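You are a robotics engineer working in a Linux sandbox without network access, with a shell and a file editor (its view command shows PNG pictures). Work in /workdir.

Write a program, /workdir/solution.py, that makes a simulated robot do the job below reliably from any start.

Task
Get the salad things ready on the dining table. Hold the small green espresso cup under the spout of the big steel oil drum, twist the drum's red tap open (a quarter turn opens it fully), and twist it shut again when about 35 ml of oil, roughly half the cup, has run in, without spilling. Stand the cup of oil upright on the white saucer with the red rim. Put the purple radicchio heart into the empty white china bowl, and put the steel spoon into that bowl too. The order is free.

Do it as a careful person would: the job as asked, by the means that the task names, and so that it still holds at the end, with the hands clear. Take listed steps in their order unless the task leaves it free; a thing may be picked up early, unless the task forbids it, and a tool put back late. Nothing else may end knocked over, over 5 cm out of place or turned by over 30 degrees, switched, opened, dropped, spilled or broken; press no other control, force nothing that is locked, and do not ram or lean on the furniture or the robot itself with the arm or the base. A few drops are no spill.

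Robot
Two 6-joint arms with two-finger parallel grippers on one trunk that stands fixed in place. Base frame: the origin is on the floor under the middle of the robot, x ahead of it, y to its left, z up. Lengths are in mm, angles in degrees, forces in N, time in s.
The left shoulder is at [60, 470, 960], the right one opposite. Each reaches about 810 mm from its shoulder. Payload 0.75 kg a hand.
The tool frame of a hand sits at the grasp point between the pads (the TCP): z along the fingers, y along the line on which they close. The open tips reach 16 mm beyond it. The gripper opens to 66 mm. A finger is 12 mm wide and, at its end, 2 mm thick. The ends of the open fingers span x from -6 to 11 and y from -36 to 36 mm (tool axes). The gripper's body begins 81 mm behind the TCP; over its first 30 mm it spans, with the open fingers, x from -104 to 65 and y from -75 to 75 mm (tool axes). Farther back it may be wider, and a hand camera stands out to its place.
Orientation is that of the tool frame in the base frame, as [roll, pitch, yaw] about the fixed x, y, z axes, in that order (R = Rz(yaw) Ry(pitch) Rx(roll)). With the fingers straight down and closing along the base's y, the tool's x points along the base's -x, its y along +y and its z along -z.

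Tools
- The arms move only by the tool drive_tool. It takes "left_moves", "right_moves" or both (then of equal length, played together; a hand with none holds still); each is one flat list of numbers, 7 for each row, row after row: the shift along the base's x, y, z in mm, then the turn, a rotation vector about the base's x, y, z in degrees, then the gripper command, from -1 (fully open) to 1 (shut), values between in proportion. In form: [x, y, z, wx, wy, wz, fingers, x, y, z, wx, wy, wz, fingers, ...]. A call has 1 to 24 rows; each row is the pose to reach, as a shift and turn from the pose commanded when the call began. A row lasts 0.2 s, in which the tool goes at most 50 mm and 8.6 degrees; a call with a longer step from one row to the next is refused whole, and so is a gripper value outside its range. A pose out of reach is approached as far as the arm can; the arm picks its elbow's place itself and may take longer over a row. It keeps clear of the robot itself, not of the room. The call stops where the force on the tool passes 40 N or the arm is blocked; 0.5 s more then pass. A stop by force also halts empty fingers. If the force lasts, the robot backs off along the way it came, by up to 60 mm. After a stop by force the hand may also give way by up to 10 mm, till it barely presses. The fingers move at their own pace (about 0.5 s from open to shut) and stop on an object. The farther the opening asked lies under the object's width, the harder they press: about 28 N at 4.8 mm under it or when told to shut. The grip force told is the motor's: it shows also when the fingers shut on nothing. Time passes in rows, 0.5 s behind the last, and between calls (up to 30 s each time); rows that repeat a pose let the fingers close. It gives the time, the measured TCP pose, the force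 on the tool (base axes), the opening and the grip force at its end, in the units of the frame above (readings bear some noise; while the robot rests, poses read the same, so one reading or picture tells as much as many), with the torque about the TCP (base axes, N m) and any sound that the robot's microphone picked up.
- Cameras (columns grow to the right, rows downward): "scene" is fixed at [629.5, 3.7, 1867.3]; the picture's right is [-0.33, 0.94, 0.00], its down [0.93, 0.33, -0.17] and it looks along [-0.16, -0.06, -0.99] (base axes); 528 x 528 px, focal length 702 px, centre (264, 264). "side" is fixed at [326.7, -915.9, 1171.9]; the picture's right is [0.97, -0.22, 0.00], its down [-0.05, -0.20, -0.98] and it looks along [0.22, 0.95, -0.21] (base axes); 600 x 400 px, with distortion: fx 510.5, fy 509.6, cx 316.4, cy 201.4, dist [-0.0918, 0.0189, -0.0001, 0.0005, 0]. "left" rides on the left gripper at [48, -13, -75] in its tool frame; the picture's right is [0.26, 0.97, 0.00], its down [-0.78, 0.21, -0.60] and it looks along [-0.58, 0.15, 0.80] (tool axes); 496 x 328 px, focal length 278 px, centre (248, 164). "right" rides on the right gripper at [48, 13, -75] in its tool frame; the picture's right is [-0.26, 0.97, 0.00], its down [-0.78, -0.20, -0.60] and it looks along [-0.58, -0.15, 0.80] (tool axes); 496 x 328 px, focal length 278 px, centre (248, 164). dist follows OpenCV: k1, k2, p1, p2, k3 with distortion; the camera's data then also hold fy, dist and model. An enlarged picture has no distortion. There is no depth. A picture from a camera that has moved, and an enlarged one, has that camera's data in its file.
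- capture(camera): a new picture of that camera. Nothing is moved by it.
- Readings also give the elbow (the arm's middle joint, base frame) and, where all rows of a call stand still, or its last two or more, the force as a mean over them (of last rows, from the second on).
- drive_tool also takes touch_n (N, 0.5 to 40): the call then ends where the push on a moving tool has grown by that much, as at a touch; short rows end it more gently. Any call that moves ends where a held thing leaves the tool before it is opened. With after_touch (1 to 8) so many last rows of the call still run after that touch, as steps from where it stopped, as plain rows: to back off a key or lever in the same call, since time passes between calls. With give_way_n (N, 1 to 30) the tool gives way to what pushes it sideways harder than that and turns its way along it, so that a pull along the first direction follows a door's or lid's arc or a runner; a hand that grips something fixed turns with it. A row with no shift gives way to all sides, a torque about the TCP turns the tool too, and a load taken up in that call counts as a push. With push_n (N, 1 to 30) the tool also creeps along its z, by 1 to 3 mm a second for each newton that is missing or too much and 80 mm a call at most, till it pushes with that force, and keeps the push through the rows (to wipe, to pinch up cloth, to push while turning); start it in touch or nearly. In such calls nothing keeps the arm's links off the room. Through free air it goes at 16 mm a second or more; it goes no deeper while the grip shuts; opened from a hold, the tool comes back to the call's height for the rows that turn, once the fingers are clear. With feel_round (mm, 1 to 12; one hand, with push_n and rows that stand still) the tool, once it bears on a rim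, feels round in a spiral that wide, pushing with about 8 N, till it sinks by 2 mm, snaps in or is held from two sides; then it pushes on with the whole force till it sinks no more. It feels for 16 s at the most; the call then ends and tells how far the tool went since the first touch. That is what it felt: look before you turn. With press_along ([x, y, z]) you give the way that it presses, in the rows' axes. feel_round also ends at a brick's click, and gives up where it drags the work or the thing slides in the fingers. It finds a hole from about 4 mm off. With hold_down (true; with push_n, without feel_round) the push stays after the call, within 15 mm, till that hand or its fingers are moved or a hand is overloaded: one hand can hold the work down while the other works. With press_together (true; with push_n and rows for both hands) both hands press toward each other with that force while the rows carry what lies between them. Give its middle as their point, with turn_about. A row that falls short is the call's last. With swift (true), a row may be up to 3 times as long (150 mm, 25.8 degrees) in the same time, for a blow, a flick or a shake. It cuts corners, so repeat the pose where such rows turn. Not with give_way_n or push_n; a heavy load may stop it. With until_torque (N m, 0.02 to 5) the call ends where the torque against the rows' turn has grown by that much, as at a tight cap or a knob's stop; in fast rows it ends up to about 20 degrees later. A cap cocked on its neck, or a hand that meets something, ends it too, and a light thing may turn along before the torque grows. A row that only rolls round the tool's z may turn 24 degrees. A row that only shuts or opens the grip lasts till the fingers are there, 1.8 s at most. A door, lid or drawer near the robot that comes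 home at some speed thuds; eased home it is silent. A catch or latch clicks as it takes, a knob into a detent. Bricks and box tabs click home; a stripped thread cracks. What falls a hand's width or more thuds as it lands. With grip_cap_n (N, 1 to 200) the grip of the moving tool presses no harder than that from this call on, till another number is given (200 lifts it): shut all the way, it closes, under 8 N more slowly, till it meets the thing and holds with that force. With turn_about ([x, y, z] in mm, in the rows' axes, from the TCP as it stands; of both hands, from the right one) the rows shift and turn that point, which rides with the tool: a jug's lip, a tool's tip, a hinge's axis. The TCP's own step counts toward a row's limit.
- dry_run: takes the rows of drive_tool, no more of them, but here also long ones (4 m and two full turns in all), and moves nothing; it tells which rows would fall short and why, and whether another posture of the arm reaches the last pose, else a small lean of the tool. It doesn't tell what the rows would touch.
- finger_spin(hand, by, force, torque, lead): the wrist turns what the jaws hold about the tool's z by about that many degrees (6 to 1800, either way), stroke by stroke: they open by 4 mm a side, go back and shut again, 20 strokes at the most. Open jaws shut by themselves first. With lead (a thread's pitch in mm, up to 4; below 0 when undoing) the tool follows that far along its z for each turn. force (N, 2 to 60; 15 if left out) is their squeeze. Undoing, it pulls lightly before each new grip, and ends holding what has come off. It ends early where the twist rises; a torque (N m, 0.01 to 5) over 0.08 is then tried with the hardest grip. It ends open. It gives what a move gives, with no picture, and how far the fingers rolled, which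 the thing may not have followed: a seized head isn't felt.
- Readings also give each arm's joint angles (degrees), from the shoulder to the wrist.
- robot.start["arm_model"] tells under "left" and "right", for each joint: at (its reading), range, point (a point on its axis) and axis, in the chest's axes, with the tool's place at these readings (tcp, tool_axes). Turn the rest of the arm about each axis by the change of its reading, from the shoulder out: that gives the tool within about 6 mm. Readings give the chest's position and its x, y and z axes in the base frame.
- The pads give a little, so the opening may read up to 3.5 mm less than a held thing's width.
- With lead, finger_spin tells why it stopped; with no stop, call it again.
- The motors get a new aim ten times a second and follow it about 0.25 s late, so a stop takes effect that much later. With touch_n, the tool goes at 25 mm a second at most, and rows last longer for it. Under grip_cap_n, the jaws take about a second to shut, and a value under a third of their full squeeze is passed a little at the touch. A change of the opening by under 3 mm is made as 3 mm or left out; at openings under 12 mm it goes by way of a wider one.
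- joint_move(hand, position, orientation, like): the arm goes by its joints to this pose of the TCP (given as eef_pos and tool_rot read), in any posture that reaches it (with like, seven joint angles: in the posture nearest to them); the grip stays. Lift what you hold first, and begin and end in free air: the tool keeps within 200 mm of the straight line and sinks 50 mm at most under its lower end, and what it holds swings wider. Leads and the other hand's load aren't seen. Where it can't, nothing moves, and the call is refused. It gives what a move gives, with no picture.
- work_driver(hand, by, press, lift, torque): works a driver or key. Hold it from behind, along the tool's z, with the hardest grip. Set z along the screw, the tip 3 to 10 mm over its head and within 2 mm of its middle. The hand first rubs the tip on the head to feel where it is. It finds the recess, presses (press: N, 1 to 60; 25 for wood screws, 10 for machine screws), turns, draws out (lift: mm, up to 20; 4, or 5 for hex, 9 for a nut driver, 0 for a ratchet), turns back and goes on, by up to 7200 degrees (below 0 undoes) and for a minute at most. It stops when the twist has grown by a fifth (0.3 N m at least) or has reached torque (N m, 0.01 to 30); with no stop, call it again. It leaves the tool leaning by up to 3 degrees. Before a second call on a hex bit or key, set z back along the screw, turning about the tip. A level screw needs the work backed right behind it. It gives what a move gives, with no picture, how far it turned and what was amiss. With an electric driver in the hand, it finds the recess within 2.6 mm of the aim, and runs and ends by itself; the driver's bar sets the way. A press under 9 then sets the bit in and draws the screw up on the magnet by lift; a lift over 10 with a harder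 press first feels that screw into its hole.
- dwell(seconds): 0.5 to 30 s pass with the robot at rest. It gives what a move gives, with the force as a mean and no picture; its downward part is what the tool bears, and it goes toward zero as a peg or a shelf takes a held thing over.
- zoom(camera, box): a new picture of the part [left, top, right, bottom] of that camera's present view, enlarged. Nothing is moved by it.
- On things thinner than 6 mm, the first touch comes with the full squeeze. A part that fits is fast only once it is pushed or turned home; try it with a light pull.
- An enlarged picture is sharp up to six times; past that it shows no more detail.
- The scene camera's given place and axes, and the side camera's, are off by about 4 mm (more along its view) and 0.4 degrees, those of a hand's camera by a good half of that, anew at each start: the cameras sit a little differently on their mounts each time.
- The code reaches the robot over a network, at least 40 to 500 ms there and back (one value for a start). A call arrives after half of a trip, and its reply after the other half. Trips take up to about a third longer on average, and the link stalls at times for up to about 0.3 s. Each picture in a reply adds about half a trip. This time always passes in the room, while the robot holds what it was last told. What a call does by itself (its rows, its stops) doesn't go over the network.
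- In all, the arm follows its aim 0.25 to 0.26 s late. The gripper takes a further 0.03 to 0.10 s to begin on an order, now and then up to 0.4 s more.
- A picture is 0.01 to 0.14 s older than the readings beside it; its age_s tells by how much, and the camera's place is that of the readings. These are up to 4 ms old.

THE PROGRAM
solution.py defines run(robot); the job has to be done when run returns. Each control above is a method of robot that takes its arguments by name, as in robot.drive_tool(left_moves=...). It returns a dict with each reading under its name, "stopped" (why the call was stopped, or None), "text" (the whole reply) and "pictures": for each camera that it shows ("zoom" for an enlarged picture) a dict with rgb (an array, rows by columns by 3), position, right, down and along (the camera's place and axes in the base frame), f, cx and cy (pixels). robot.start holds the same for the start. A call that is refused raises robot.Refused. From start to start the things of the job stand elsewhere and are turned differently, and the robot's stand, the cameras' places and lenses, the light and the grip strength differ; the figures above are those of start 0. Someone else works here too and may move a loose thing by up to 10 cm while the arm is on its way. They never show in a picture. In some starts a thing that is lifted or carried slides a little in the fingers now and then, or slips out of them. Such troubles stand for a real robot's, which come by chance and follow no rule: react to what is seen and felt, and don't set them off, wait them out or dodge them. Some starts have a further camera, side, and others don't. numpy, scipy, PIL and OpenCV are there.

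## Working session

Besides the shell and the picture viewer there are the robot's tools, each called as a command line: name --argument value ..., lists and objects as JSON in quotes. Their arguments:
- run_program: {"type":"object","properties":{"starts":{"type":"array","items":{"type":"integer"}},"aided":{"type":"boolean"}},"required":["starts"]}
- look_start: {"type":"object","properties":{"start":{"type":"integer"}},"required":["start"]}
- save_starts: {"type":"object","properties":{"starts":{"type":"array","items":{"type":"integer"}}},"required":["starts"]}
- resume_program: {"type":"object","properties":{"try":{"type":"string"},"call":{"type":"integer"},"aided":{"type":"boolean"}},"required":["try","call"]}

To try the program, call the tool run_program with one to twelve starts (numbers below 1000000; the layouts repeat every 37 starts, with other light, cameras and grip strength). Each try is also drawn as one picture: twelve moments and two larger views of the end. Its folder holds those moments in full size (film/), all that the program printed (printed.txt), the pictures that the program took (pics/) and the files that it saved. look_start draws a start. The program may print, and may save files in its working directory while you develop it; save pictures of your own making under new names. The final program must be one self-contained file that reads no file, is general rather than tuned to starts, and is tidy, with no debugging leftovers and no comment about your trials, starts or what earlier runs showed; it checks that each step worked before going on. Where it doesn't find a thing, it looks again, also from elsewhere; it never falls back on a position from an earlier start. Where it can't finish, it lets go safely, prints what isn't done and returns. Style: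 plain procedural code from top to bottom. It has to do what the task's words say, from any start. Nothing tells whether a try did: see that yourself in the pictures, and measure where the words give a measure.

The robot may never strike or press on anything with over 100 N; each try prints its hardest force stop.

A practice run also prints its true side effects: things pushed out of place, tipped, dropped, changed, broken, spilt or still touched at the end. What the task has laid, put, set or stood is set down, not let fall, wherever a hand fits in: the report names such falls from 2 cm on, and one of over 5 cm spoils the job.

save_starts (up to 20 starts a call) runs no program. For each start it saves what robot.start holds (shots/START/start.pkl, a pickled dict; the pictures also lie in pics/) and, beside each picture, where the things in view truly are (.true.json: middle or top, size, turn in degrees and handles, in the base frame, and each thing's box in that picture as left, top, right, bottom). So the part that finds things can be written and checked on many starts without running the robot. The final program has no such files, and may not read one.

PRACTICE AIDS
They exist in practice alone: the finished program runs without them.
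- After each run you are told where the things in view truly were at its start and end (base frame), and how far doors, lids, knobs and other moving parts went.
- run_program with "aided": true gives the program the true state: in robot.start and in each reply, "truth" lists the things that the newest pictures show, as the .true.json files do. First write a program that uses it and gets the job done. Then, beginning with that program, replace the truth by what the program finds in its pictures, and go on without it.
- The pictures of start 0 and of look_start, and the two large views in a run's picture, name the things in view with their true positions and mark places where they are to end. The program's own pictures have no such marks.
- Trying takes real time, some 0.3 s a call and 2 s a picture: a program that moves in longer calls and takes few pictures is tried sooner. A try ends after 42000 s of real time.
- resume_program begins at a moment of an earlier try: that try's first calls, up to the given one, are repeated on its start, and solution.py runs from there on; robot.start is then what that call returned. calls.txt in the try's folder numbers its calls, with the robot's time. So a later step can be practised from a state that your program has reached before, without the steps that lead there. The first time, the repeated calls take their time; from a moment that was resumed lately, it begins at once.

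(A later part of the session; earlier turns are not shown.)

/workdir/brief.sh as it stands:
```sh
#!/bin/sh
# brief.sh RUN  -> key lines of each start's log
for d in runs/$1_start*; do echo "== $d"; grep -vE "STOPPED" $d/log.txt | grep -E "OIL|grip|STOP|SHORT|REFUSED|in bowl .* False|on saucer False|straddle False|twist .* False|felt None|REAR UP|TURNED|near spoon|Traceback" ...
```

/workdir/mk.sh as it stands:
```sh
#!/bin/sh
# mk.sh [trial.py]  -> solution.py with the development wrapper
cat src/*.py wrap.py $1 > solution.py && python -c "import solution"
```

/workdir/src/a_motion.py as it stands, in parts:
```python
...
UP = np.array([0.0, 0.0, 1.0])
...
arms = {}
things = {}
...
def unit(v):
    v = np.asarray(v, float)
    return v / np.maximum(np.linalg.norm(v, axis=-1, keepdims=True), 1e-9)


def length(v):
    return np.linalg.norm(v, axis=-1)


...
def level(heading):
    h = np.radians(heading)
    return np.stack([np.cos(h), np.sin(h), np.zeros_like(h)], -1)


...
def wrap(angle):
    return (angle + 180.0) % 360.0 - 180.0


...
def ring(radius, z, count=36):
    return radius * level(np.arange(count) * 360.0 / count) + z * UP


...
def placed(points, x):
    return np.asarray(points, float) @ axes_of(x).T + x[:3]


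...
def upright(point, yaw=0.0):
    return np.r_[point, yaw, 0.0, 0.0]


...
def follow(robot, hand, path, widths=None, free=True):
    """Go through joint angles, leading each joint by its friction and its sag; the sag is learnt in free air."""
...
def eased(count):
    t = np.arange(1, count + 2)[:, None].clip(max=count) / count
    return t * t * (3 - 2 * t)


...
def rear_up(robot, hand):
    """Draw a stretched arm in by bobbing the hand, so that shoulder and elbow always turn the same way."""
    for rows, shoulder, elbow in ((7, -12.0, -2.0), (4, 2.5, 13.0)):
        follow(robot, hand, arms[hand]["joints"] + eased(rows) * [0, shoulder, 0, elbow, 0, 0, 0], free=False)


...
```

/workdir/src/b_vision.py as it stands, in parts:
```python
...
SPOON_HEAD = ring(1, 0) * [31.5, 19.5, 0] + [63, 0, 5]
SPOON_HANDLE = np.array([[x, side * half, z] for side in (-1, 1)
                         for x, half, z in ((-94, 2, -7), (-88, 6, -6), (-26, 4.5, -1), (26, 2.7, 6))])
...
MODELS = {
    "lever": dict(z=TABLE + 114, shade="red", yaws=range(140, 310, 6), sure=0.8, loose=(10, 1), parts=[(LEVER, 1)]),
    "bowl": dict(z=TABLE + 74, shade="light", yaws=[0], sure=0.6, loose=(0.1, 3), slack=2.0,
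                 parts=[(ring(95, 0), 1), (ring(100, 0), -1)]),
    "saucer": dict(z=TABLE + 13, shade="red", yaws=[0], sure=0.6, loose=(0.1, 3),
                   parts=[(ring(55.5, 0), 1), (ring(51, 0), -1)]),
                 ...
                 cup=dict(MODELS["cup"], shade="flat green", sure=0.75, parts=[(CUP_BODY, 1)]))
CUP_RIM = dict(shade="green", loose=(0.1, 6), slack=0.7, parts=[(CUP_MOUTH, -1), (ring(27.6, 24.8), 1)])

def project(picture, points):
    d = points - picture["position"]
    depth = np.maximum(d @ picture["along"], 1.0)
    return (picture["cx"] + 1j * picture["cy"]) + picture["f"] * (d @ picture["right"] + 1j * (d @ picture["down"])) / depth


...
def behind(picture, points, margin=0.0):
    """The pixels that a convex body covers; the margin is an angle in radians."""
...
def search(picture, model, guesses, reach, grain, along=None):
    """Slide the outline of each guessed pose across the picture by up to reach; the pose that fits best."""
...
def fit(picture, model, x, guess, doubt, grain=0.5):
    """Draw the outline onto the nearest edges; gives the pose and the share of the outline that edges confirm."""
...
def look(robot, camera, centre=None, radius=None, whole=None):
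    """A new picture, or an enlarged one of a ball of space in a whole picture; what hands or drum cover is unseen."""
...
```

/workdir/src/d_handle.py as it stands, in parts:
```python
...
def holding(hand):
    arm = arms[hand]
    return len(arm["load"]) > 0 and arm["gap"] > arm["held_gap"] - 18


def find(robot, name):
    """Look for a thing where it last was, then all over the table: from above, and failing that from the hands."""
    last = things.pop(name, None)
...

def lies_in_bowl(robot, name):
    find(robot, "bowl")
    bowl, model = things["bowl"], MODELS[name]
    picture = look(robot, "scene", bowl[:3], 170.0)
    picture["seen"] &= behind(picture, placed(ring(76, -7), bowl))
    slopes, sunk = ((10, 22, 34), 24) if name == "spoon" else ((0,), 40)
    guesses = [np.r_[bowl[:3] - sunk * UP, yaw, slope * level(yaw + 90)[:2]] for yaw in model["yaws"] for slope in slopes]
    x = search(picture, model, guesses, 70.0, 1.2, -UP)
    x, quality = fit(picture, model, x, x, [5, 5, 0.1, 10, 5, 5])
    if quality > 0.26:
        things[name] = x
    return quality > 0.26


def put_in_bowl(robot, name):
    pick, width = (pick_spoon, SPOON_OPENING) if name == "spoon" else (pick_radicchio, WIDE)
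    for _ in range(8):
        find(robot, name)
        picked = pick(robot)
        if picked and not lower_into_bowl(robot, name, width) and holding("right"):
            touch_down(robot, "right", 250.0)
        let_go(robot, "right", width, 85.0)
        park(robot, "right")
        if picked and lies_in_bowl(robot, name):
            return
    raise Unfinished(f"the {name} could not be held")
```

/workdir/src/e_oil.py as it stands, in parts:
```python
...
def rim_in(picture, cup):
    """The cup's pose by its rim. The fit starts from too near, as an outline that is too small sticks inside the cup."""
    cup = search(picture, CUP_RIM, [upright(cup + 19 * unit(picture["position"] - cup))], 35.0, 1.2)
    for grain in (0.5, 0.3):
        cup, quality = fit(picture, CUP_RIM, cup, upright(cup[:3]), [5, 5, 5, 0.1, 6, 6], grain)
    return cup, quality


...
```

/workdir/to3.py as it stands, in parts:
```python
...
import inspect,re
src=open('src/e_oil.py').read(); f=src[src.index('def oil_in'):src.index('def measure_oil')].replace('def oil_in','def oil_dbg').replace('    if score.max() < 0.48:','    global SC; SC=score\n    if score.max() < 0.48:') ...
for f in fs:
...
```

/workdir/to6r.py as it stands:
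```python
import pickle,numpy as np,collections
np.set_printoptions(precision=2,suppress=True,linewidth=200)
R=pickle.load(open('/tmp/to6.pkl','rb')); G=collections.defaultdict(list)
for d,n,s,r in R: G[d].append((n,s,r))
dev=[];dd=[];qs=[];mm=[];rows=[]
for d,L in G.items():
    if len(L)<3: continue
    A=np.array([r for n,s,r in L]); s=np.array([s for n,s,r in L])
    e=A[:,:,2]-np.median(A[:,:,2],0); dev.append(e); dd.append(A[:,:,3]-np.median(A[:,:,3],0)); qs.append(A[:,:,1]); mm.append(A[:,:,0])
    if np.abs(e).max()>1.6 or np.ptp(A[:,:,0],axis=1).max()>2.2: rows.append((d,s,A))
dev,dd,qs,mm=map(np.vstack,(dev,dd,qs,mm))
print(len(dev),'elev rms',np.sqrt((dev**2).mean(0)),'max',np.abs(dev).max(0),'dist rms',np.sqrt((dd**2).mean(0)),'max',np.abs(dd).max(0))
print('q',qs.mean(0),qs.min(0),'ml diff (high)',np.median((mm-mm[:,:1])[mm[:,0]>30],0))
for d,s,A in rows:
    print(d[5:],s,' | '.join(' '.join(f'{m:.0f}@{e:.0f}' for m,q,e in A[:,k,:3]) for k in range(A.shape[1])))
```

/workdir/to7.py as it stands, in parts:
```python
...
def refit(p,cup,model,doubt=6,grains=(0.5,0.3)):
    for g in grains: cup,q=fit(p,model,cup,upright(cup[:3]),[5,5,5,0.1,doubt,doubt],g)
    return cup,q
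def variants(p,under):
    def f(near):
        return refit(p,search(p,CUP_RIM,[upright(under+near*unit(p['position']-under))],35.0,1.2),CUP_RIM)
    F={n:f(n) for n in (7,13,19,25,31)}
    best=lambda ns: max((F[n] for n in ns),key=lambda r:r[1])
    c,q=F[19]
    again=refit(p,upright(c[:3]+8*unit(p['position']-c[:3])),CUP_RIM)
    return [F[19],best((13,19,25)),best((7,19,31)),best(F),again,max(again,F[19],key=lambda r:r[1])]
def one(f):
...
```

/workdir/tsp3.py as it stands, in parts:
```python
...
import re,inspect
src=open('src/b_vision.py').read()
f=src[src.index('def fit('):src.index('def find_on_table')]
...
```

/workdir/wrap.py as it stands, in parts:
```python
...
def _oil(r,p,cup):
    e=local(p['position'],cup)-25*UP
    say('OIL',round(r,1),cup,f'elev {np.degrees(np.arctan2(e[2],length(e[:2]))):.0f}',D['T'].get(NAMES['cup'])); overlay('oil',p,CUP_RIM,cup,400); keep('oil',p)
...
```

```bash
cd /workdir; ./brief.sh 050 | cut -c1-1100; grep -E "bowlfit|in bowl|top spoon" runs/050_start152/log.txt | cut -c1-240; grep -h "bowlfit" runs/04[4-9]*/log.txt runs/050*/log.txt | grep -o "q[01]\.[0-9]*" | sort | head -12 | tr '\n' ' '; ls runs/050_start152/pics | grep png | sed -n 15,40p | tr '\n' ' '
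```

```text
== runs/050_start148
[18 18s] near spoon q0.90 err [-1.7 -2.4 -0.1]; [27 34s] grip spoon True 3.0 bias [  3.9 -10.2  -1.1]; [53 81s] grip radicchio True 55.5 bias [ 2.8 -7.5 -3.7]; [79 127s] grip cup True 51.9 bias [ -5.  -16.8   2.8]; [91 151s] grip cup True 51.9 bias [ -8.2 -12.9  -1.3]; [134 220s] OIL 11.5 elev 47 ; [146 239s] OIL 24.7 elev 47 ; [162 261s] OIL 34.3 elev 47 ; 
== runs/050_start149
[19 22s] near spoon q0.92 err [-5.4 -8.1 -0.1]; [28 40s] grip spoon True 3.9 bias [-1.2 -1.5 -1.4]; [55 93s] grip radicchio True 56.1 bias [10.7 -8.  -5.6]; [80 140s] grip cup True 52.5 bias [ 2.  11.9 -5.9]; [91 162s] grip cup True 51.6 bias [ 4.2 12.3 -4.5]; [130 232s] OIL 10.9 elev 47 ; [143 254s] OIL 23.5 elev 48 ; [154 272s] OIL 35.6 elev 47 ; 
== runs/050_start150
[18 21s] near spoon q0.92 err [-1.6  3.8  0. ]; [27 40s] grip spoon True 3.6 bias [ 0.4 11.8 -0.8]; [52 89s] grip radicchio True 53.6 bias [-2.5  0.5 -2.2]; [78 136s] grip cup True 54.8 bias [-12.5  -8.1   4.7]; [90 160s] grip cup True 54.8 bias [-12.7  -5.8   2.5]; [131 234s] OIL 11.5 elev 47 ; [145 257s] OIL 26.7 elev 47 ; [159 280s] OIL 36.0 elev 47 ; 
== runs/050_start151
[18 24s] near spoon q0.91 err [7.2 7.5 0. ]; [26 40s] grip spoon True 3.8 bias [15.5 -0.6  2.4]; [52 96s] grip radicchio True 55.9 bias [-7.  -5.3 -0.3]; [77 144s] grip cup True 52.7 bias [ 6.6 -7.   1.7]; [89 170s] grip cup True 52.4 bias [ 3.4 -9.3  1.4]; [131 247s] OIL 9.9 elev 46 ; [145 273s] OIL 23.9 elev 46 ; [158 296s] OIL 32.6 elev 46 ; 
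== runs/050_start152
[18 19s] near spoon q0.81 err [10.   1.2 -0.1]; [27 36s] grip spoon True 4.4 bias [20.   3.1 -0.6]; [41 63s] in bowl spoon False None ; [72 130s] grip radicchio True 55.2 bias [-4.4 11.7  0. ]; [98 175s] grip cup True 52.0 bias [11.   3.1 -4. ]; [109 196s] grip cup True 51.6 bias [10.9  2.6 -3.8]; [158 280s] OIL 12.2 elev 47 ; [183 319s] OIL 26.7 elev 47 ; [204 353s] OIL 33.4 elev 47 ; 
== runs/050_start153
[18 24s] near spoon q0.73 err [-3.4 -8.5 -0. ]; [26 40s] grip spoon True 3.6 bias [-2.3 -8.2 -0.1]; [52 94s] grip radicchio True 54.3 bias [ 21.  -26.3  -2.9]; [77 144s] grip cup True 51.7 bias [ -4.  -23.8  -0.1]; [89 170s] grip cup True 51.9 bias [ -6.8 -19.6  -4.3]; [129 244s] OIL 11.2 elev 46 ; [140 265s] OIL 23.5 elev 47 ; [152 287s] OIL 33.4 elev 46 ; 
== runs/050_start154
[25 37s] near spoon q0.94 err [ 9.6  3.5 -0. ]; [34 54s] grip spoon True 2.8 bias [17.6  1.4 -2.2]; [60 107s] grip radicchio True 56.1 bias [ 7.3  4.6 -7. ]; [85 150s] grip cup True 53.3 bias [ 6.2 -9.9 -1.3]; [97 174s] grip cup True 53.3 bias [ 4.8 -6.4 -3.1]; [137 242s] OIL 12.2 elev 45 ; [149 261s] OIL 25.5 elev 45 ; [166 286s] OIL 37.3 elev 43 ; 
== runs/050_start155
[18 26s] near spoon q0.86 err [ 1.5 -3.5 -0. ]; [27 46s] grip spoon True 3.9 bias [ 8.6 -0.6 -1.3]; [54 109s] grip radicchio True 55.2 bias [ 1.5 -8.5 -2.1]; [81 164s] grip cup True 52.0 bias [1.6 4.6 1.3]; [92 190s] grip cup True 51.8 bias [1.6 3.7 1.7]; [133 271s] OIL 14.4 elev 46 ; [158 319s] OIL 25.9 elev 46 ; [182 364s] OIL 34.7 elev 46 ; 
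== runs/050_start156
[18 24s] near spoon q0.90 err [-2.8 -9.4 -0.1]; [27 46s] near spoon q0.92 err [-3.  -9.7 -0.1]; [35 63s] grip spoon True 2.9 bias [  1.  -14.6  -2. ]; [61 116s] grip radicchio True 57.3 bias [  9.2 -13.4  -8. ]; [87 168s] grip cup True 52.2 bias [ 4.6 -9.1 -4.3]; [99 195s] grip cup True 52.0 bias [ 5.5 -1.6 -5.8]; [142 278s] OIL 11.5 elev 47 ; [157 304s] OIL 23.9 elev 47 ; [160 308s] OIL 23.9 elev 47 ; [171 328s] OIL 35.6 elev 46 ; 
== runs/050_start157
[18 20s] near spoon q0.89 err [ 6.  -6.7 -0.1]; [27 37s] grip spoon True 3.6 bias [10.7 -1.9 -2. ]; [52 86s] grip radicchio True 57.2 bias [ 6.   1.7 -3.3]; [78 134s] grip cup True 51.6 bias [13.1 36.9 -7.2]; [89 157s] grip cup False 50.4 bias [13.1 36.9 -7.2]; [103 182s] grip cup True 52.4 bias [23.3 30.1  2.8]; [115 205s] grip cup True 52.4 bias [19.6 30.7  0.4]; [134 241s] grip cup True 52.8 bias [20.4 29.7  4.1]; [174 311s] OIL 11.9 elev 45 ; [186 332s] OIL 25.9 elev 45 ; [200 353s] OIL 33.0 elev 44 ; 
== runs/050_start158
[18 20s] near spoon q0.87 err [-0.7 -7.1 -0. ]; [27 36s] grip spoon True 4.8 bias [-12.4 -12.8  -0.1]; [54 88s] grip radicchio True 55.6 bias [-8.7 -3.2 -4.5]; [80 133s] grip cup True 51.6 bias [-9.8  7.9 -3.6]; [91 155s] grip cup True 51.2 bias [-13.2  11.3  -3.7]; [130 222s] OIL 9.3 elev 47 ; [145 244s] OIL 21.4 elev 47 ; [159 266s] OIL 33.4 elev 46 ; 
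== runs/050_start95
[18 18s] near spoon q0.91 err [-3.7  5.1 -0. ]; [27 33s] grip spoon True 4.0 bias [-12.9  10.4   0. ]; [53 78s] grip radicchio True 60.9 bias [-7.3 -2.1 -3.3]; [62 97s]   r 8 at [ 723.4 -206.7  853. ] [ 18.  50. -18.] err [ 23.1   7.1 -72.1] rot 0.5 gap 65.9 q [ 22.  60; [63 99s]   r 8 at [ 733.7 -202.2  927.9] [ 19.  43. -17.] err [  0.9   0.6 -91.7] rot 7.0 gap 65.9 q [ 22.  55; [64 101s] REAR UP; [81 125s] grip cup True 52.5 bias [-23.9 -23.   13.6]; [93 148s] grip cup True 53.5 bias [-38.1 -23.2  12.5]; [133 216s] OIL 9.3 elev 53 ; [148 238s] OIL 25.1 elev 53 ; [161 257s] OIL 0.0 elev 54 ; [164 259s] OIL 37.7 elev 50 ; 
[14 4s] top spoon [ 519.9 -138.   799.   207.4] q0.81 true [ 530. -136.  799. -151.    2.] err [-10.1  -2.   -0. ]
[15 4s] top spoon [ 520.1 -138.   799.   207.4] q0.83 true [ 530. -136.  799. -151.    2.] err [-9.9 -2.  -0. ]
[19 19s] top spoon [ 521.1 -137.4  799.   207.4] q0.94 true [ 530. -136.  799. -151.    2.] err [-8.9 -1.4 -0. ]
[41 63s] bowlfit [ 632.6 -217.6  840.1   -0.6   -2.2   37.9] q0.23
[41 63s] in bowl spoon False None {'name': 'spoon', 'centre': [731.0, -247.0, 845.0], 'size': [189.0, 39.0, 18.0], 'yaw': 124.0, 'tilt': 109, 'foot_top_z': [784.0, 906.0], 'handles': [[745.0, -266.0, 857.0]]}
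[42 63s] top spoon [573.2  68.3 799.   83.8] q0.41 true [ 731. -247.  845.  124.  109.] err [-157.8  315.3  -46. ]
[43 63s] top spoon [574.1  42.3 799.   93.9] q0.59 true [ 731. -247.  845.  124.  109.] err [-156.9  289.3  -46. ]
[43 63s] top spoon [572.   40.7 799.   96.4] q0.48 true [ 731. -247.  845.  124.  109.] err [-159.   287.7  -46. ]
[44 63s] top spoon [574.2  42.2 799.   93.7] q0.59 true [ 731. -247.  845.  124.  109.] err [-156.8  289.2  -46. ]
[44 63s] top spoon [ 861.7 -140.8  799.   289.5] q0.00 true [ 731. -247.  845.  124.  109.] err [130.7 106.2 -46. ]
[45 63s] top spoon [874.1 -77.5 799.  279. ] q0.00 true [ 731. -247.  845.  124.  109.] err [143.1 169.5 -46. ]
[50 87s] top spoon [ 314.7 -105.9  799.   307.2] q0.52 true [ 731. -247.  845.  124.  109.] err [-416.3  141.1  -46. ]
[55 99s] top spoon [ 580.1 -246.8  799.   269.2] q0.33 true [ 731. -247.  845.  124.  109.] err [-150.9    0.2  -46. ]
[60 111s] top spoon [ 593.5 -217.3  799.   273.1] q0.60 true [ 731. -247.  845.  124.  109.] err [-137.5   29.7  -46. ]
[86 158s] bowlfit [ 676.9 -225.6  824.1   36.3    0.    -0.1] q0.97
[86 158s] in bowl radicchio True [ 676.9 -225.6  824.1   36.3    0.    -0.1] {'name': 'radicchio heart', 'centre': [678.0, -225.0, 832.0], 'size': [60.0, 75.0, 52.0], 'yaw': 122.0, 'tilt': 19, 'foot_top_z': [793.0, 871.0]}
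q0.00 q0.00 q0.23 q0.58 q0.59 q0.70 q0.72 q0.72 q0.72 q0.74 q0.76 q0.77 013_scene.png 014_zoom.png 015_zoom.png 019_right.png 020_zoom.png 036_zoom.png 048_zoom.png 049_zoom.png 050_scene.png 051_zoom.png 052_zoom.png 054_zoom.png 057_right.png 061_zoom.png 064_right.png 068_zoom.png 071_left.png 075_zoom.png 076_zoom.png 077_zoom.png 078_zoom.png 083_right.png 084_zoom.png 086_right.png 093_zoom.png 105_zoom.png 
```

```bash
cd /workdir; python - <<'EOF'
from PIL import Image
d='/workdir/runs/050_start152/pics/'
im=Image.new('RGB',(1584,528))
for i,f in enumerate(('049_zoom.png','050_scene.png','093_zoom.png')): im.paste(Image.open(d+f).resize((528,528)),(528*i,0))
im.save('/tmp/s152.png')
EOF
awk -F'[][ ]' '$2>=53 && $2<=68' runs/050_start95/log.txt | cut -c1-200; grep -E "swivel r|lever angle|twist|straddle|OIL" runs/050_start152/log.txt | sed -E "s/\{'name.*//; s/dq \[[^]]*\]//" | cut -c1-230
```

```text
[53 78s] grip radicchio True 60.9 bias [-7.3 -2.1 -3.3]
[54 80s]   r 6 at [635.3 -55.9 862.6] [24. 33. -7.] err [ 2.6 -0.6 -5.4] rot 0.6 gap 60.9 q [ 40.  52.  63. -56.  16.  57.] F [ 17.  15. -13.] sag [1.5 0.8] 
[55 86s]   r 22 at [ 699.9 -213.1  928. ] [ 19.  49. -18.] err [-0.3  0.6 -2.3] rot 0.4 gap 60.9 q [ 22.  47.  51.  -4.  41. -12.] F [-27. -11.  -2.] sag [1.5 0.6] 
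[56 86s] top bowl [ 707.3 -221.   864.1   -1. ] q0.90 true [ 696. -217.  864.  134.    0.] err [11.3 -4.   0.1]
[57 89s]   r 11 at [ 728.  -203.6  867.5] [ 19.  49. -18.] err [-0.8  0.4 -3.3] rot 0.5 gap 60.9 q [ 22.  60.  37.  -4.  42. -12.] F [-36. -14.   0.] sag [1.5 0.6] 
[58 91s]   r 7 at [ 728.3 -203.6  859.2] [ 18.  49. -18.] err [ 0.3 -0.  -0.3] rot 0.2 gap 60.9 q [ 22.  61.  37.  -4.  41. -12.] F [6. 2. 6.] sag [1.5 0.6] 
[59 93s]   r 5 at [ 728.2 -203.3  853. ] [ 18.  49. -18.] err [ 0.2  0.3 -0.5] rot 0.2 gap 60.9 q [ 22.  62.  37.  -4.  40. -12.] F [8. 3. 6.] sag [1.5 0.6] 
[60 94s]   r 5 at [ 728.9 -203.4  848.7] [ 19.  49. -18.] err [0.9 0.2 1.2] rot 0.1 gap 60.9 q [ 22.  62.  37.  -4.  40. -12.] F [6. 3. 5.] sag [1.5 0.6] 
[60 94s] touch False
[62 97s] STOPPED drive_tool stopped in row 3 (right hand): the force on the tool passed its limit at 40 N (the readings are from after the stop); the commanded pose is now the measured one
[62 97s]   r 8 at [ 723.4 -206.7  853. ] [ 18.  50. -18.] err [ 23.1   7.1 -72.1] rot 0.5 gap 65.9 q [ 22.  60.  40.  -4.  40. -12.] F [-30. -12.   3.] sag [1.5 0.6] STOP
[63 99s] STOPPED drive_tool stopped in row 5 (right hand): the force on the tool passed its limit at 40 N (the readings are from after the stop); the commanded pose is now the measured one
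[63 99s]   r 8 at [ 733.7 -202.2  927.9] [ 19.  43. -17.] err [  0.9   0.6 -91.7] rot 7.0 gap 65.9 q [ 22.  55.  39.  -4.  39. -12.] F [-22.  -9.  -2.] sag [1.5 0.6] STOP
[64 101s]   r 5 at [ 700.  -218.3  827.4] [ 18.  55. -18.] err [15.   3.8 24.9] rot 3.6 gap 65.7 q [ 22.  57.  49.  -4.  39. -11.] F [32. 12. 22.] sag [1.5 0.6] 
[64 101s] REAR UP
[65 103s]   r 8 at [ 700.9 -214.2  907. ] [ 18.  50. -18.] err [  0.6  -0.4 -18.1] rot 1.2 gap 65.9 q [ 23.  50.  50.  -4.  41. -12.] F [28. 12. -2.] sag [1.5 0.6] 
[66 108s]   r 24 at [ 368.  -415.7 1053.9] [11. 55.  1.] err [-2.2 -0.4 -6. ] rot 0.6 gap 65.9 q [  9. -30. 127.   1.  49.  -1.] F [13.  5.  4.] sag [1.2 0.8] 
[68 109s] top bowl [ 696.6 -222.5  864.2    0.1] q0.86 true [ 685. -216.  864.  136.    0.] err [11.6 -6.5  0.2]
[142 255s] straddle True
[143 256s]   swivel r [ 1.  11.5 19.  19. ] -> 0.9 at [570.9  48.7 908.1] gap 27.2  F [ 9. -0. -3.] tap -0.0 [607.0, 73.0, 902.0]
[144 260s]   swivel r [ -3.1 -24.9 -42.1 -42.1 -42.1 -42.1 -42.1 -42.1 -42.1 -42.1 -42.1 -20.6   2.9  19.9  19.9] -> -0.1 at [570.9  47.4 905.9] gap 27.2  F [ 4. -5. -2.] tap 1.1 [607.0, 72.0, 902.0]
[145 262s]   swivel r [-2.1 13.4 25.9 25.9] -> 1.1 at [570.3  48.4 906.5] gap 27.2  F [12.  0. -2.] tap -0.0 [607.0, 73.0, 903.0]
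[145 262s] twist 8 True
[146 263s]   swivel r [-4. -4. -4.] -> -4.6 at [572.8  45.  905.8] gap 38.4  F [14. 11. -3.] tap 0.0 [609.0, 72.0, 902.0]
[149 268s] lever angle 2.3
[151 273s] straddle True
[152 274s]   swivel r [ 2.8 17.3 28.8 28.8] -> 2.4 at [564.1  43.  907.2] gap 26.4  F [ 4. -6. -1.] tap -0.0 [607.0, 73.0, 902.0]
[153 276s]   swivel r [-4. -4. -4.] -> -1.9 at [565.2  41.5 907.1] gap 37.6  F [-7. -4. -2.] tap 0.0 [609.0, 71.0, 902.0]
[156 280s] lever angle 2.4
[158 280s] OIL 12.2 [597.5  71.  826.4  -0.   -0.6   0.5] elev 47 
[162 288s] straddle True
[163 289s]   swivel r [ 1.  11.5 19.  19. ] -> -0.7 at [571.1  49.2 907.7] gap 26.4  F [14.  3. -2.] tap -0.0 [607.0, 73.0, 902.0]
[164 293s]   swivel r [ -4.7 -26.9 -44.4 -44.4 -44.4 -44.4 -44.4 -44.4 -44.4 -44.4 -44.4 -44.4 -44.4 -22.5   1.3  18.3  18.3] -> -0.8 at [570.5  48.5 904.7] gap 26.4  F [19.  6. -3.] tap 1.4 [607.0, 73.0, 902.0]
[165 295s]   swivel r [-3.7 11.8 24.3 24.3] -> 0.1 at [569.4  48.6 904.1] gap 26.4  F [ -5. -12.  -2.] tap -0.0 [606.0, 73.0, 903.0]
[165 295s] twist 10 True
[166 296s]   swivel r [-4. -4. -4.] -> -2.2 at [570.5  47.1 904.1] gap 37.6  F [ 1.  1. -1.] tap 0.0 [608.0, 72.0, 902.0]
[169 301s] lever angle 2.3
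[176 312s] straddle True
[177 313s]   swivel r [ 2.7 17.2 28.7 28.7] -> 2.7 at [564.6  44.9 907.8] gap 27.2  F [ -3. -13.   1.] tap -0.0 [606.0, 74.0, 903.0]
[178 314s]   swivel r [-4. -4. -4.] -> -3.3 at [568.4  43.5 911.9] gap 38.0  F [-12.  -7.   1.] tap 0.0 [608.0, 73.0, 902.0]
[181 319s] lever angle 2.4
[183 319s] OIL 26.7 [597.5  70.7 827.4   0.   -1.2   0.6] elev 47 
[188 328s] straddle True
[189 329s]   swivel r [ 1.  11.5 19.  19. ] -> -1.2 at [572.7  52.1 907.7] gap 27.2  F [16.  4. -2.] tap -0.0 [607.0, 74.0, 902.0]
[190 332s]   swivel r [ -5.2 -26.6 -43.5 -43.5 -43.5 -43.5 -43.5 -43.5 -22.4   0.8  17.8  17.8] -> -4.1 at [573.9  49.2 905.5] gap 27.2  F [18.  5. -3.] tap 9.3 [607.0, 74.0, 902.0]
[191 334s]   swivel r [-4.2 11.3 23.8 23.8] -> -1.3 at [571.8  51.  905.4] gap 27.2  F [ -3. -11.  -2.] tap -0.0 [607.0, 74.0, 902.0]
[191 334s] twist 5 True
[192 335s]   swivel r [-4. -4. -4.] -> -1.1 at [572.8  50.5 907. ] gap 38.4  F [-13. -10.   1.] tap 0.0 [609.0, 72.0, 902.0]
[195 340s] lever angle 2.7
[197 345s] straddle True
[198 347s]   swivel r [ 3.1 17.6 29.1 29.1] -> 1.3 at [565.1  44.4 908.6] gap 26.8  F [12. -3. -1.] tap -0.0 [607.0, 75.0, 903.0]
[199 348s]   swivel r [-4. -4. -4.] -> -0.9 at [565.5  43.9 908.3] gap 38.0  F [ 4.  2. -2.] tap 0.0 [609.0, 73.0, 902.0]
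[202 353s] lever angle 2.9
[204 353s] OIL 33.4 [597.3  70.9 826.9   0.   -0.9   0.8] elev 47 
[234 407s] lever angle 1.8
```

View /tmp/s152.png

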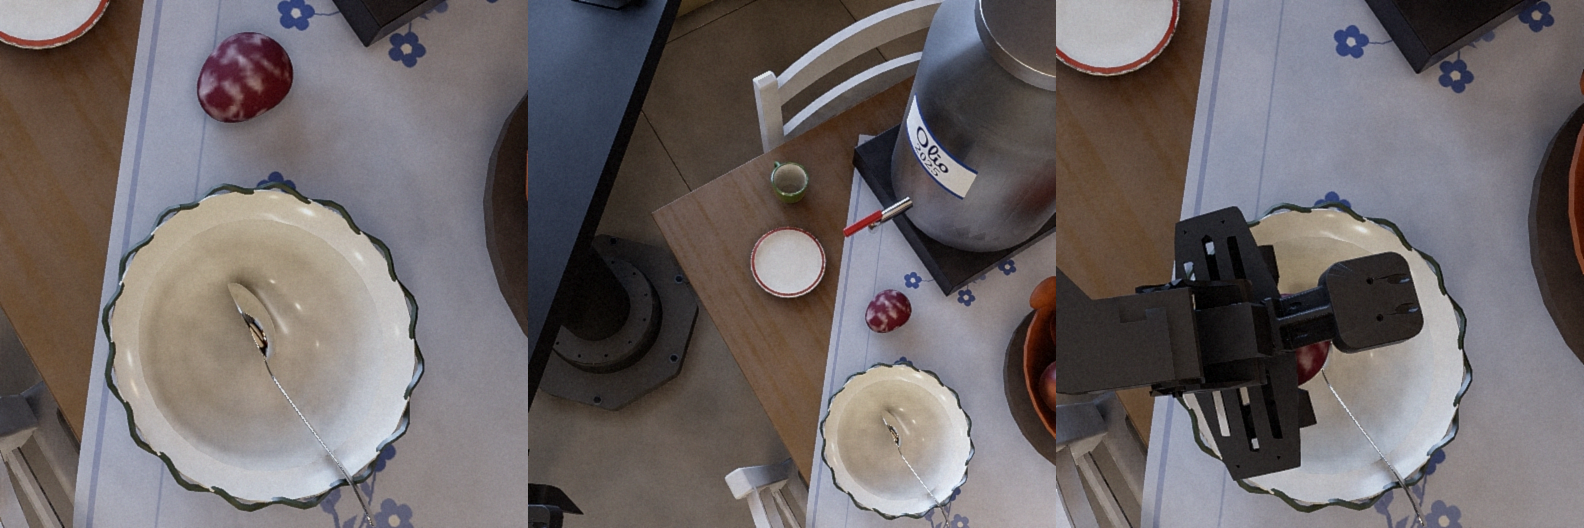

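```bash
cd /workdir; grep -E "twist|OIL|felt" runs/050_start95/log.txt | sed -E "s/\{'name.*//" | cut -c1-200; python - <<'EOF'
from PIL import Image
import glob
fs=sorted(glob.glob('/workdir/runs/050_start95/o*_oil.png'))+sorted(glob.glob('/workdir/runs/050_start154/o*_oil.png'))+sorted(glob.glob('/workdir/runs/050_start155/o*_oil.png'))[:1]
im=Image.new('RGB',(1600,600))
for i,f in enumerate(fs): im.paste(Image.open(f).crop((0,20,400,320)).point(lambda v:255*(v/255)**0.6),(400*(i%4),300*(i//4)))
im.save('/tmp/oil95.png')
EOF
```

```text
[121 199s] felt [615.6  63.5 907.4 226.    0.    0. ] scene [617.5  66.7 904.  226.    0.    0. ] true [ 608.   71.  904. -135.    0.    0.]
[127 210s] twist 8 True
[133 216s] OIL 9.3 [623.2  75.6 828.5  -0.    8.2  -2.1] elev 53 
[142 232s] twist 13 True
[148 238s] OIL 25.1 [622.3  74.8 830.2   0.    8.3  -0.5] elev 53 
[155 251s] twist 8 True
[161 257s] OIL 0.0 [622.3  77.4 828.6  -0.    9.2  -0.8] elev 54 
[164 259s] OIL 37.7 [614.4  61.  848.8   0.    6.    4.7] elev 50 
```

View /tmp/oil95.png

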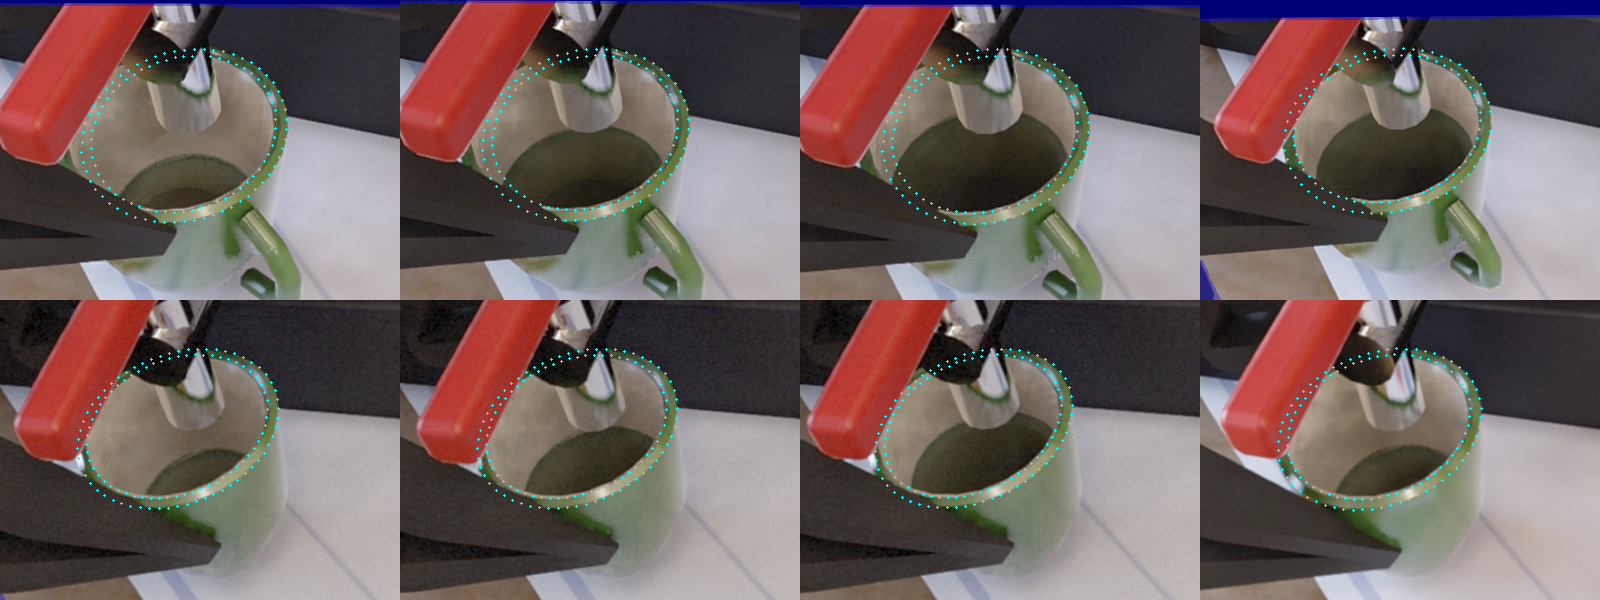

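```bash
cd /workdir; python - <<'EOF'
s=open('to6.py').read()
a=s.index('def variants'); b=s.index('def one')
s=s[:a]+'''def variants(p,under):
    def f(near):
        return refit(p,search(p,CUP_RIM,[upright(under+near*unit(p['position']-under))],35.0,1.2),CUP_RIM)
    F={n:f(n) for n in (19,27,35,43)}
    best=lambda ns: max((F[n] for n in ns),key=lambda r:r[1])
    big=lambda ns: min((F[n] for n in ns if F[n][1]>best(ns)[1]-0.04),key=lambda r:length(r[0][:3]-p['position']))
    return [F[19],F[27],F[35],best((19,35)),best((19,27,35,43)),big((19,27,35,43))]
'''+s[b:]
open('to7.py','w').write(s)
EOF
time python to7.py '03[6-9]_*' '04*' '050*' && python to6r.py
```

```text
254 elev rms [0.46 0.44 0.56 0.5  0.47 0.49] max [3.12 2.68 4.24 3.15 2.87 3.63] dist rms [1.91 1.94 2.72 1.92 1.91 2.34] max [11.26 12.09 31.23 11.26 11.27 17.  ]
q [0.69 0.69 0.68 0.69 0.69 0.69] [0.47 0.47 0.47 0.47 0.48 0.48] ml diff (high) [0. 0. 0. 0. 0. 0.]
039_start58 [1.8 4.4 6.6] 11@49 23@50 36@51 | 11@49 23@51 36@51 | 11@49 26@49 37@50 | 11@49 26@49 36@51 | 11@49 26@49 36@51 | 11@49 26@49 37@50
044_start51 [1.8 4.6 6.2] 10@46 26@45 33@45 | 10@46 25@45 33@45 | 11@46 34@41 33@45 | 10@46 26@45 33@45 | 10@46 26@45 33@45 | 11@46 25@45 33@45
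044_start95 [1.8 4.6 4.6 5.8 5.8] 12@47 30@46 28@47 38@45 36@46 | 12@47 30@46 28@47 35@46 36@46 | 12@47 30@46 28@47 35@46 36@46 | 12@47 30@46 28@47 38@45 36@46 | 13@46 30@46 28@47 38@45 37@45 | 13@46 30@46 28@46 36@46 37@45
045_start116 [1.8 4.2 6. ] 14@45 25@46 37@47 | 12@46 24@45 34@46 | 12@46 24@45 34@46 | 14@45 25@46 37@47 | 14@45 25@46 37@47 | 14@45 24@45 37@47
047_start122 [1.8 4.4 5.6] 11@48 27@45 35@45 | 11@48 27@45 35@44 | 11@47 28@44 35@44 | 11@47 27@45 35@44 | 11@47 27@45 35@44 | 11@47 28@44 35@44
048_start124 [1.8 4.  5.  5.6] 12@47 28@47 32@48 41@45 | 12@47 28@47 32@48 41@45 | 12@47 26@47 32@47 42@44 | 12@47 26@47 32@48 42@44 | 12@47 28@47 32@48 42@44 | 13@47 27@47 32@47 42@44
048_start133 [1.8 4.  5.2] 13@45 27@45 33@45 | 13@45 27@45 33@45 | 13@45 16@49 24@49 | 13@45 27@45 33@45 | 13@45 27@45 33@45 | 13@45 27@45 33@45
050_start154 [1.8 4.  5.4] 12@45 25@45 37@43 | 12@45 25@45 38@43 | 12@45 26@45 39@42 | 12@45 25@45 37@43 | 12@45 25@45 37@43 | 12@45 26@45 39@42
050_start95 [1.8 4.6 6.4 6.4] 10@53 25@53 0@54 38@50 | 11@50 27@52 0@52 38@50 | 11@50 27@49 38@50 38@50 | 10@53 25@53 0@54 38@50 | 10@53 25@53 0@52 38@50 | 10@53 28@49 38@50 38@50
real	0m56.675s
user	1m38.978s
sys	0m11.909s
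```

```bash
cd /workdir; cat > to9.py <<'EOF'
import glob,pickle,re,sys,warnings,os,json; warnings.simplefilter('ignore')
exec(''.join(open(f).read() for f in sorted(glob.glob('src/*.py'))))
from PIL import Image
np.set_printoptions(precision=2,suppress=True,linewidth=200)
EDGE=dict(MODELS['spoon'],parts=[(SPOON_HEAD*[1,0.3,1],1),(SPOON_HANDLE*[1,0.3,1],1)])
def load(g):
    p={k:np.array(v) for k,v in json.load(open(g[:-3]+'json')).items()}; p['rgb']=np.array(Image.open(g).convert('RGB')); p['seen']=np.ones(p['rgb'].shape[:2],bool); return p
def test(p,bowl,model):
    p=dict(p); p['seen']=p['seen']&behind(p,placed(ring(76,-7),bowl))
    guesses=[np.r_[bowl[:3]-24*UP,yaw,slope*level(yaw+90)[:2]] for yaw in model['yaws'] for slope in (10,22,34)]
    x=search(p,model,guesses,70.0,1.2,-UP); return fit(p,model,x,x,[5,5,0.1,10,5,5])
def one(d):
    log=open(d+'/log.txt').read(); out=[]
    B=[(int(m.group(1)),upright(np.array(m.group(2).split(),float)[:3])) for m in re.finditer(r'\[(\d+) \d+s\] top bowl \[([^\]]*)\]',log)]
    m=re.search(r'\[(\d+) \d+s\] in bowl spoon (\w+).*?\'centre\': (\[[^\]]*\]).*?\'yaw\': (\S+), \'tilt\': (\d+)',log)
    if not m or not B: return None
    n=int(m.group(1)); bowl=[b for k,b in B if k<=n][-1]
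    Z=[]
    for g in sorted(glob.glob(d+'/pics/*_zoom.png')):
        p=load(g); h,w=p['rgb'].shape[:2]
        if p['position'][2]>1500 and abs(project(p,bowl[:3])-(w/2+0.5j*h))<0.2*w and p['f']<2000: Z.append(p)
        if len(Z)==4: break
    if len(Z)<4: return None
    r=[test(p,b,mod) for p,b in ((Z[0],B[0][1]),(Z[3],bowl)) for mod in (MODELS['spoon'],EDGE)]
    true=np.array(eval(m.group(3)))
    return d[5:],m.group(2),int(m.group(5)),np.array([q for x,q in r]),[int(length(x[:2]-true[:2])) for x,q in r[2:]],[int(wrap(x[3]-float(m.group(4)))) for x,q in r[2:]]
if __name__=='__main__':
    from multiprocessing import Pool
    for r in Pool(2).map(one,sorted(glob.glob('runs/050*')+glob.glob('runs/048*')+glob.glob('runs/035_start76'))):
        if r: print(*r)
EOF
time python to9.py
```

```text
035_start76 False 109 [0.07 0.15 0.37 0.54] [4, 16] [-19, 3]
048_start123 True 31 [0.06 0.15 0.85 0.77] [7, 28] [-2, -166]
048_start124 True 35 [0.04 0.05 0.93 0.79] [18, 17] [-2, 5]
048_start125 True 32 [0.04 0.   0.78 0.65] [7, 14] [-1, -3]
048_start126 True 35 [0.06 0.09 0.75 0.66] [11, 7] [5, 5]
048_start127 True 32 [0.07 0.04 0.8  0.73] [5, 5] [2, -6]
048_start128 True 32 [0.05 0.13 0.84 0.63] [7, 32] [2, 158]
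048_start129 True 36 [0.13 0.21 0.92 0.79] [9, 5] [-7, 5]
048_start130 True 34 [0.07 0.14 0.82 0.77] [10, 29] [-2, -175]
048_start131 True 34 [0.01 0.05 0.98 0.83] [2, 18] [-3, -168]
048_start132 True 32 [0.01 0.   0.98 0.78] [9, 27] [0, 175]
048_start133 True 33 [0.03 0.06 0.88 0.84] [4, 15] [6, -153]
048_start134 True 31 [0.05 0.   0.96 0.75] [0, 13] [0, 170]
050_start148 True 32 [0.09 0.13 0.58 0.58] [5, 3] [3, 6]
050_start149 True 33 [0.15 0.26 0.86 0.66] [7, 6] [0, 6]
050_start150 True 31 [0.06 0.   0.84 0.71] [5, 23] [1, -163]
050_start151 True 35 [0.03 0.   0.87 0.82] [20, 17] [0, 7]
050_start152 False 109 [0.09 0.15 0.23 0.64] [102, 116] [-124, -151]
050_start153 True 33 [0.05 0.06 0.94 0.71] [5, 7] [2, -2]
050_start154 True 34 [0.   0.15 0.87 0.82] [15, 35] [-5, 163]
050_start155 True 31 [0.06 0.   0.88 0.78] [8, 27] [-1, 166]
050_start156 True 31 [0.08 0.13 0.83 0.81] [9, 20] [0, -177]
050_start157 True 32 [0.   0.06 0.88 0.71] [7, 36] [3, 142]
050_start158 True 32 [0.12 0.13 0.9  0.75] [13, 29] [-4, -152]
050_start95 True 32 [0.07 0.19 0.97 0.89] [6, 11] [2, 1]
real	1m36.232s
user	3m3.103s
sys	0m1.662s
```

```bash
cd /workdir; python - <<'EOF'
def sub(f,old,new):
    s=open(f).read(); assert old in s,(f,old); open(f,'w').write(s.replace(old,new))
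sub('src/e_oil.py','cup + 19 * unit(','cup + 25 * unit(')
sub('src/a_motion.py','''    for rows, shoulder, elbow in ((7, -12.0, -2.0), (4, 2.5, 13.0)):
        follow(robot, hand, arms[hand]["joints"] + eased(rows) * [0, shoulder, 0, elbow, 0, 0, 0], free=False)
''','''    arm = arms[hand]
    before = arm["joints"]
    follow(robot, hand, before + eased(7) * [0, -12.0, 0, -2.0, 0, 0, 0], free=False)
    risen = (before[1] - arm["joints"][1]) / 12.0
    follow(robot, hand, arm["joints"] + risen * eased(4) * [0, 2.5, 0, 13.0, 0, 0, 0], free=False)
''')
sub('src/b_vision.py','''CUP_RIM = dict(''','''SPOON_ON_EDGE = dict(MODELS["spoon"], parts=[(SPOON_HEAD * [1, 0.3, 1], 1), (SPOON_HANDLE * [1, 0.3, 1], 1)])
CUP_RIM = dict(''')
s=open('src/d_handle.py').read(); a=s.index('def lies_in_bowl'); b=s.index('def put_in_bowl')
s=s[:a]+'''def lies_in_bowl(robot, name):
    find(robot, "bowl")
    bowl, usual = things["bowl"], MODELS[name]
    picture = look(robot, "scene", bowl[:3], 170.0)
    picture["seen"] &= behind(picture, placed(ring(76, -7), bowl))
    models, slopes, sunk = ([usual, SPOON_ON_EDGE], (10, 22, 34), 24) if name == "spoon" else ([usual], (0,), 40)
    guesses = [np.r_[bowl[:3] - sunk * UP, yaw, slope * level(yaw + 90)[:2]] for yaw in usual["yaws"] for slope in slopes]
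    for model in models:
        x = search(picture, model, guesses, 62.0, 1.2, -UP)
        x, quality = fit(picture, model, x, x, [5, 5, 0.1, 10, 5, 5])
        if quality > 0.35:
            things[name] = x
            return True
    return False


'''+s[b:]
open('src/d_handle.py','w').write(s)
EOF
awk 'length>125' src/*.py; sed -i 's/guesses,70.0/guesses,62.0/' to9.py; python to9.py
```

```text
035_start76 False 109 [0.07 0.14 0.37 0.54] [4, 16] [-19, 3]
048_start123 True 31 [0.06 0.14 0.85 0.77] [7, 28] [-2, -166]
048_start124 True 35 [0.04 0.05 0.93 0.79] [18, 17] [-2, 5]
048_start125 True 32 [0.04 0.06 0.78 0.65] [7, 14] [-1, -3]
048_start126 True 35 [0.06 0.12 0.75 0.66] [11, 7] [5, 5]
048_start127 True 32 [0.07 0.11 0.8  0.73] [5, 5] [2, -6]
048_start128 True 32 [0.05 0.12 0.84 0.63] [7, 32] [2, 158]
048_start129 True 36 [0.12 0.21 0.92 0.79] [9, 5] [-7, 5]
048_start130 True 34 [0.07 0.13 0.82 0.77] [10, 29] [-2, -175]
048_start131 True 34 [0.01 0.05 0.98 0.83] [2, 18] [-3, -168]
048_start132 True 32 [0.01 0.05 0.98 0.78] [9, 27] [0, 175]
048_start133 True 33 [0.03 0.06 0.88 0.84] [4, 15] [6, -153]
048_start134 True 31 [0.05 0.04 0.96 0.75] [0, 13] [0, 170]
050_start148 True 32 [0.07 0.1  0.58 0.58] [5, 3] [3, 6]
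050_start149 True 33 [0.15 0.19 0.86 0.66] [7, 6] [0, 6]
050_start150 True 31 [0.06 0.12 0.84 0.71] [5, 23] [1, -163]
050_start151 True 35 [0.03 0.   0.87 0.82] [20, 17] [0, 7]
050_start152 False 109 [0.07 0.14 0.29 0.48] [6, 16] [18, 18]
050_start153 True 33 [0.05 0.05 0.94 0.71] [5, 7] [2, -2]
050_start154 True 34 [0.   0.   0.87 0.82] [15, 35] [-5, 163]
050_start155 True 31 [0.06 0.1  0.88 0.78] [8, 27] [-1, 166]
050_start156 True 31 [0.08 0.12 0.83 0.81] [9, 20] [0, -177]
050_start157 True 32 [0.   0.06 0.88 0.71] [7, 36] [3, 142]
050_start158 True 32 [0.12 0.13 0.9  0.75] [13, 29] [-4, -152]
050_start95 True 32 [0.07 0.1  0.97 0.89] [6, 11] [2, 1]
```

```bash
cd /workdir; ./mk.sh; python -c "print([s%37 for s in (95,152,159,160,162,164,166,168,170,172,173,174)])"
```

```text
[21, 4, 11, 12, 14, 16, 18, 20, 22, 24, 25, 26]
```

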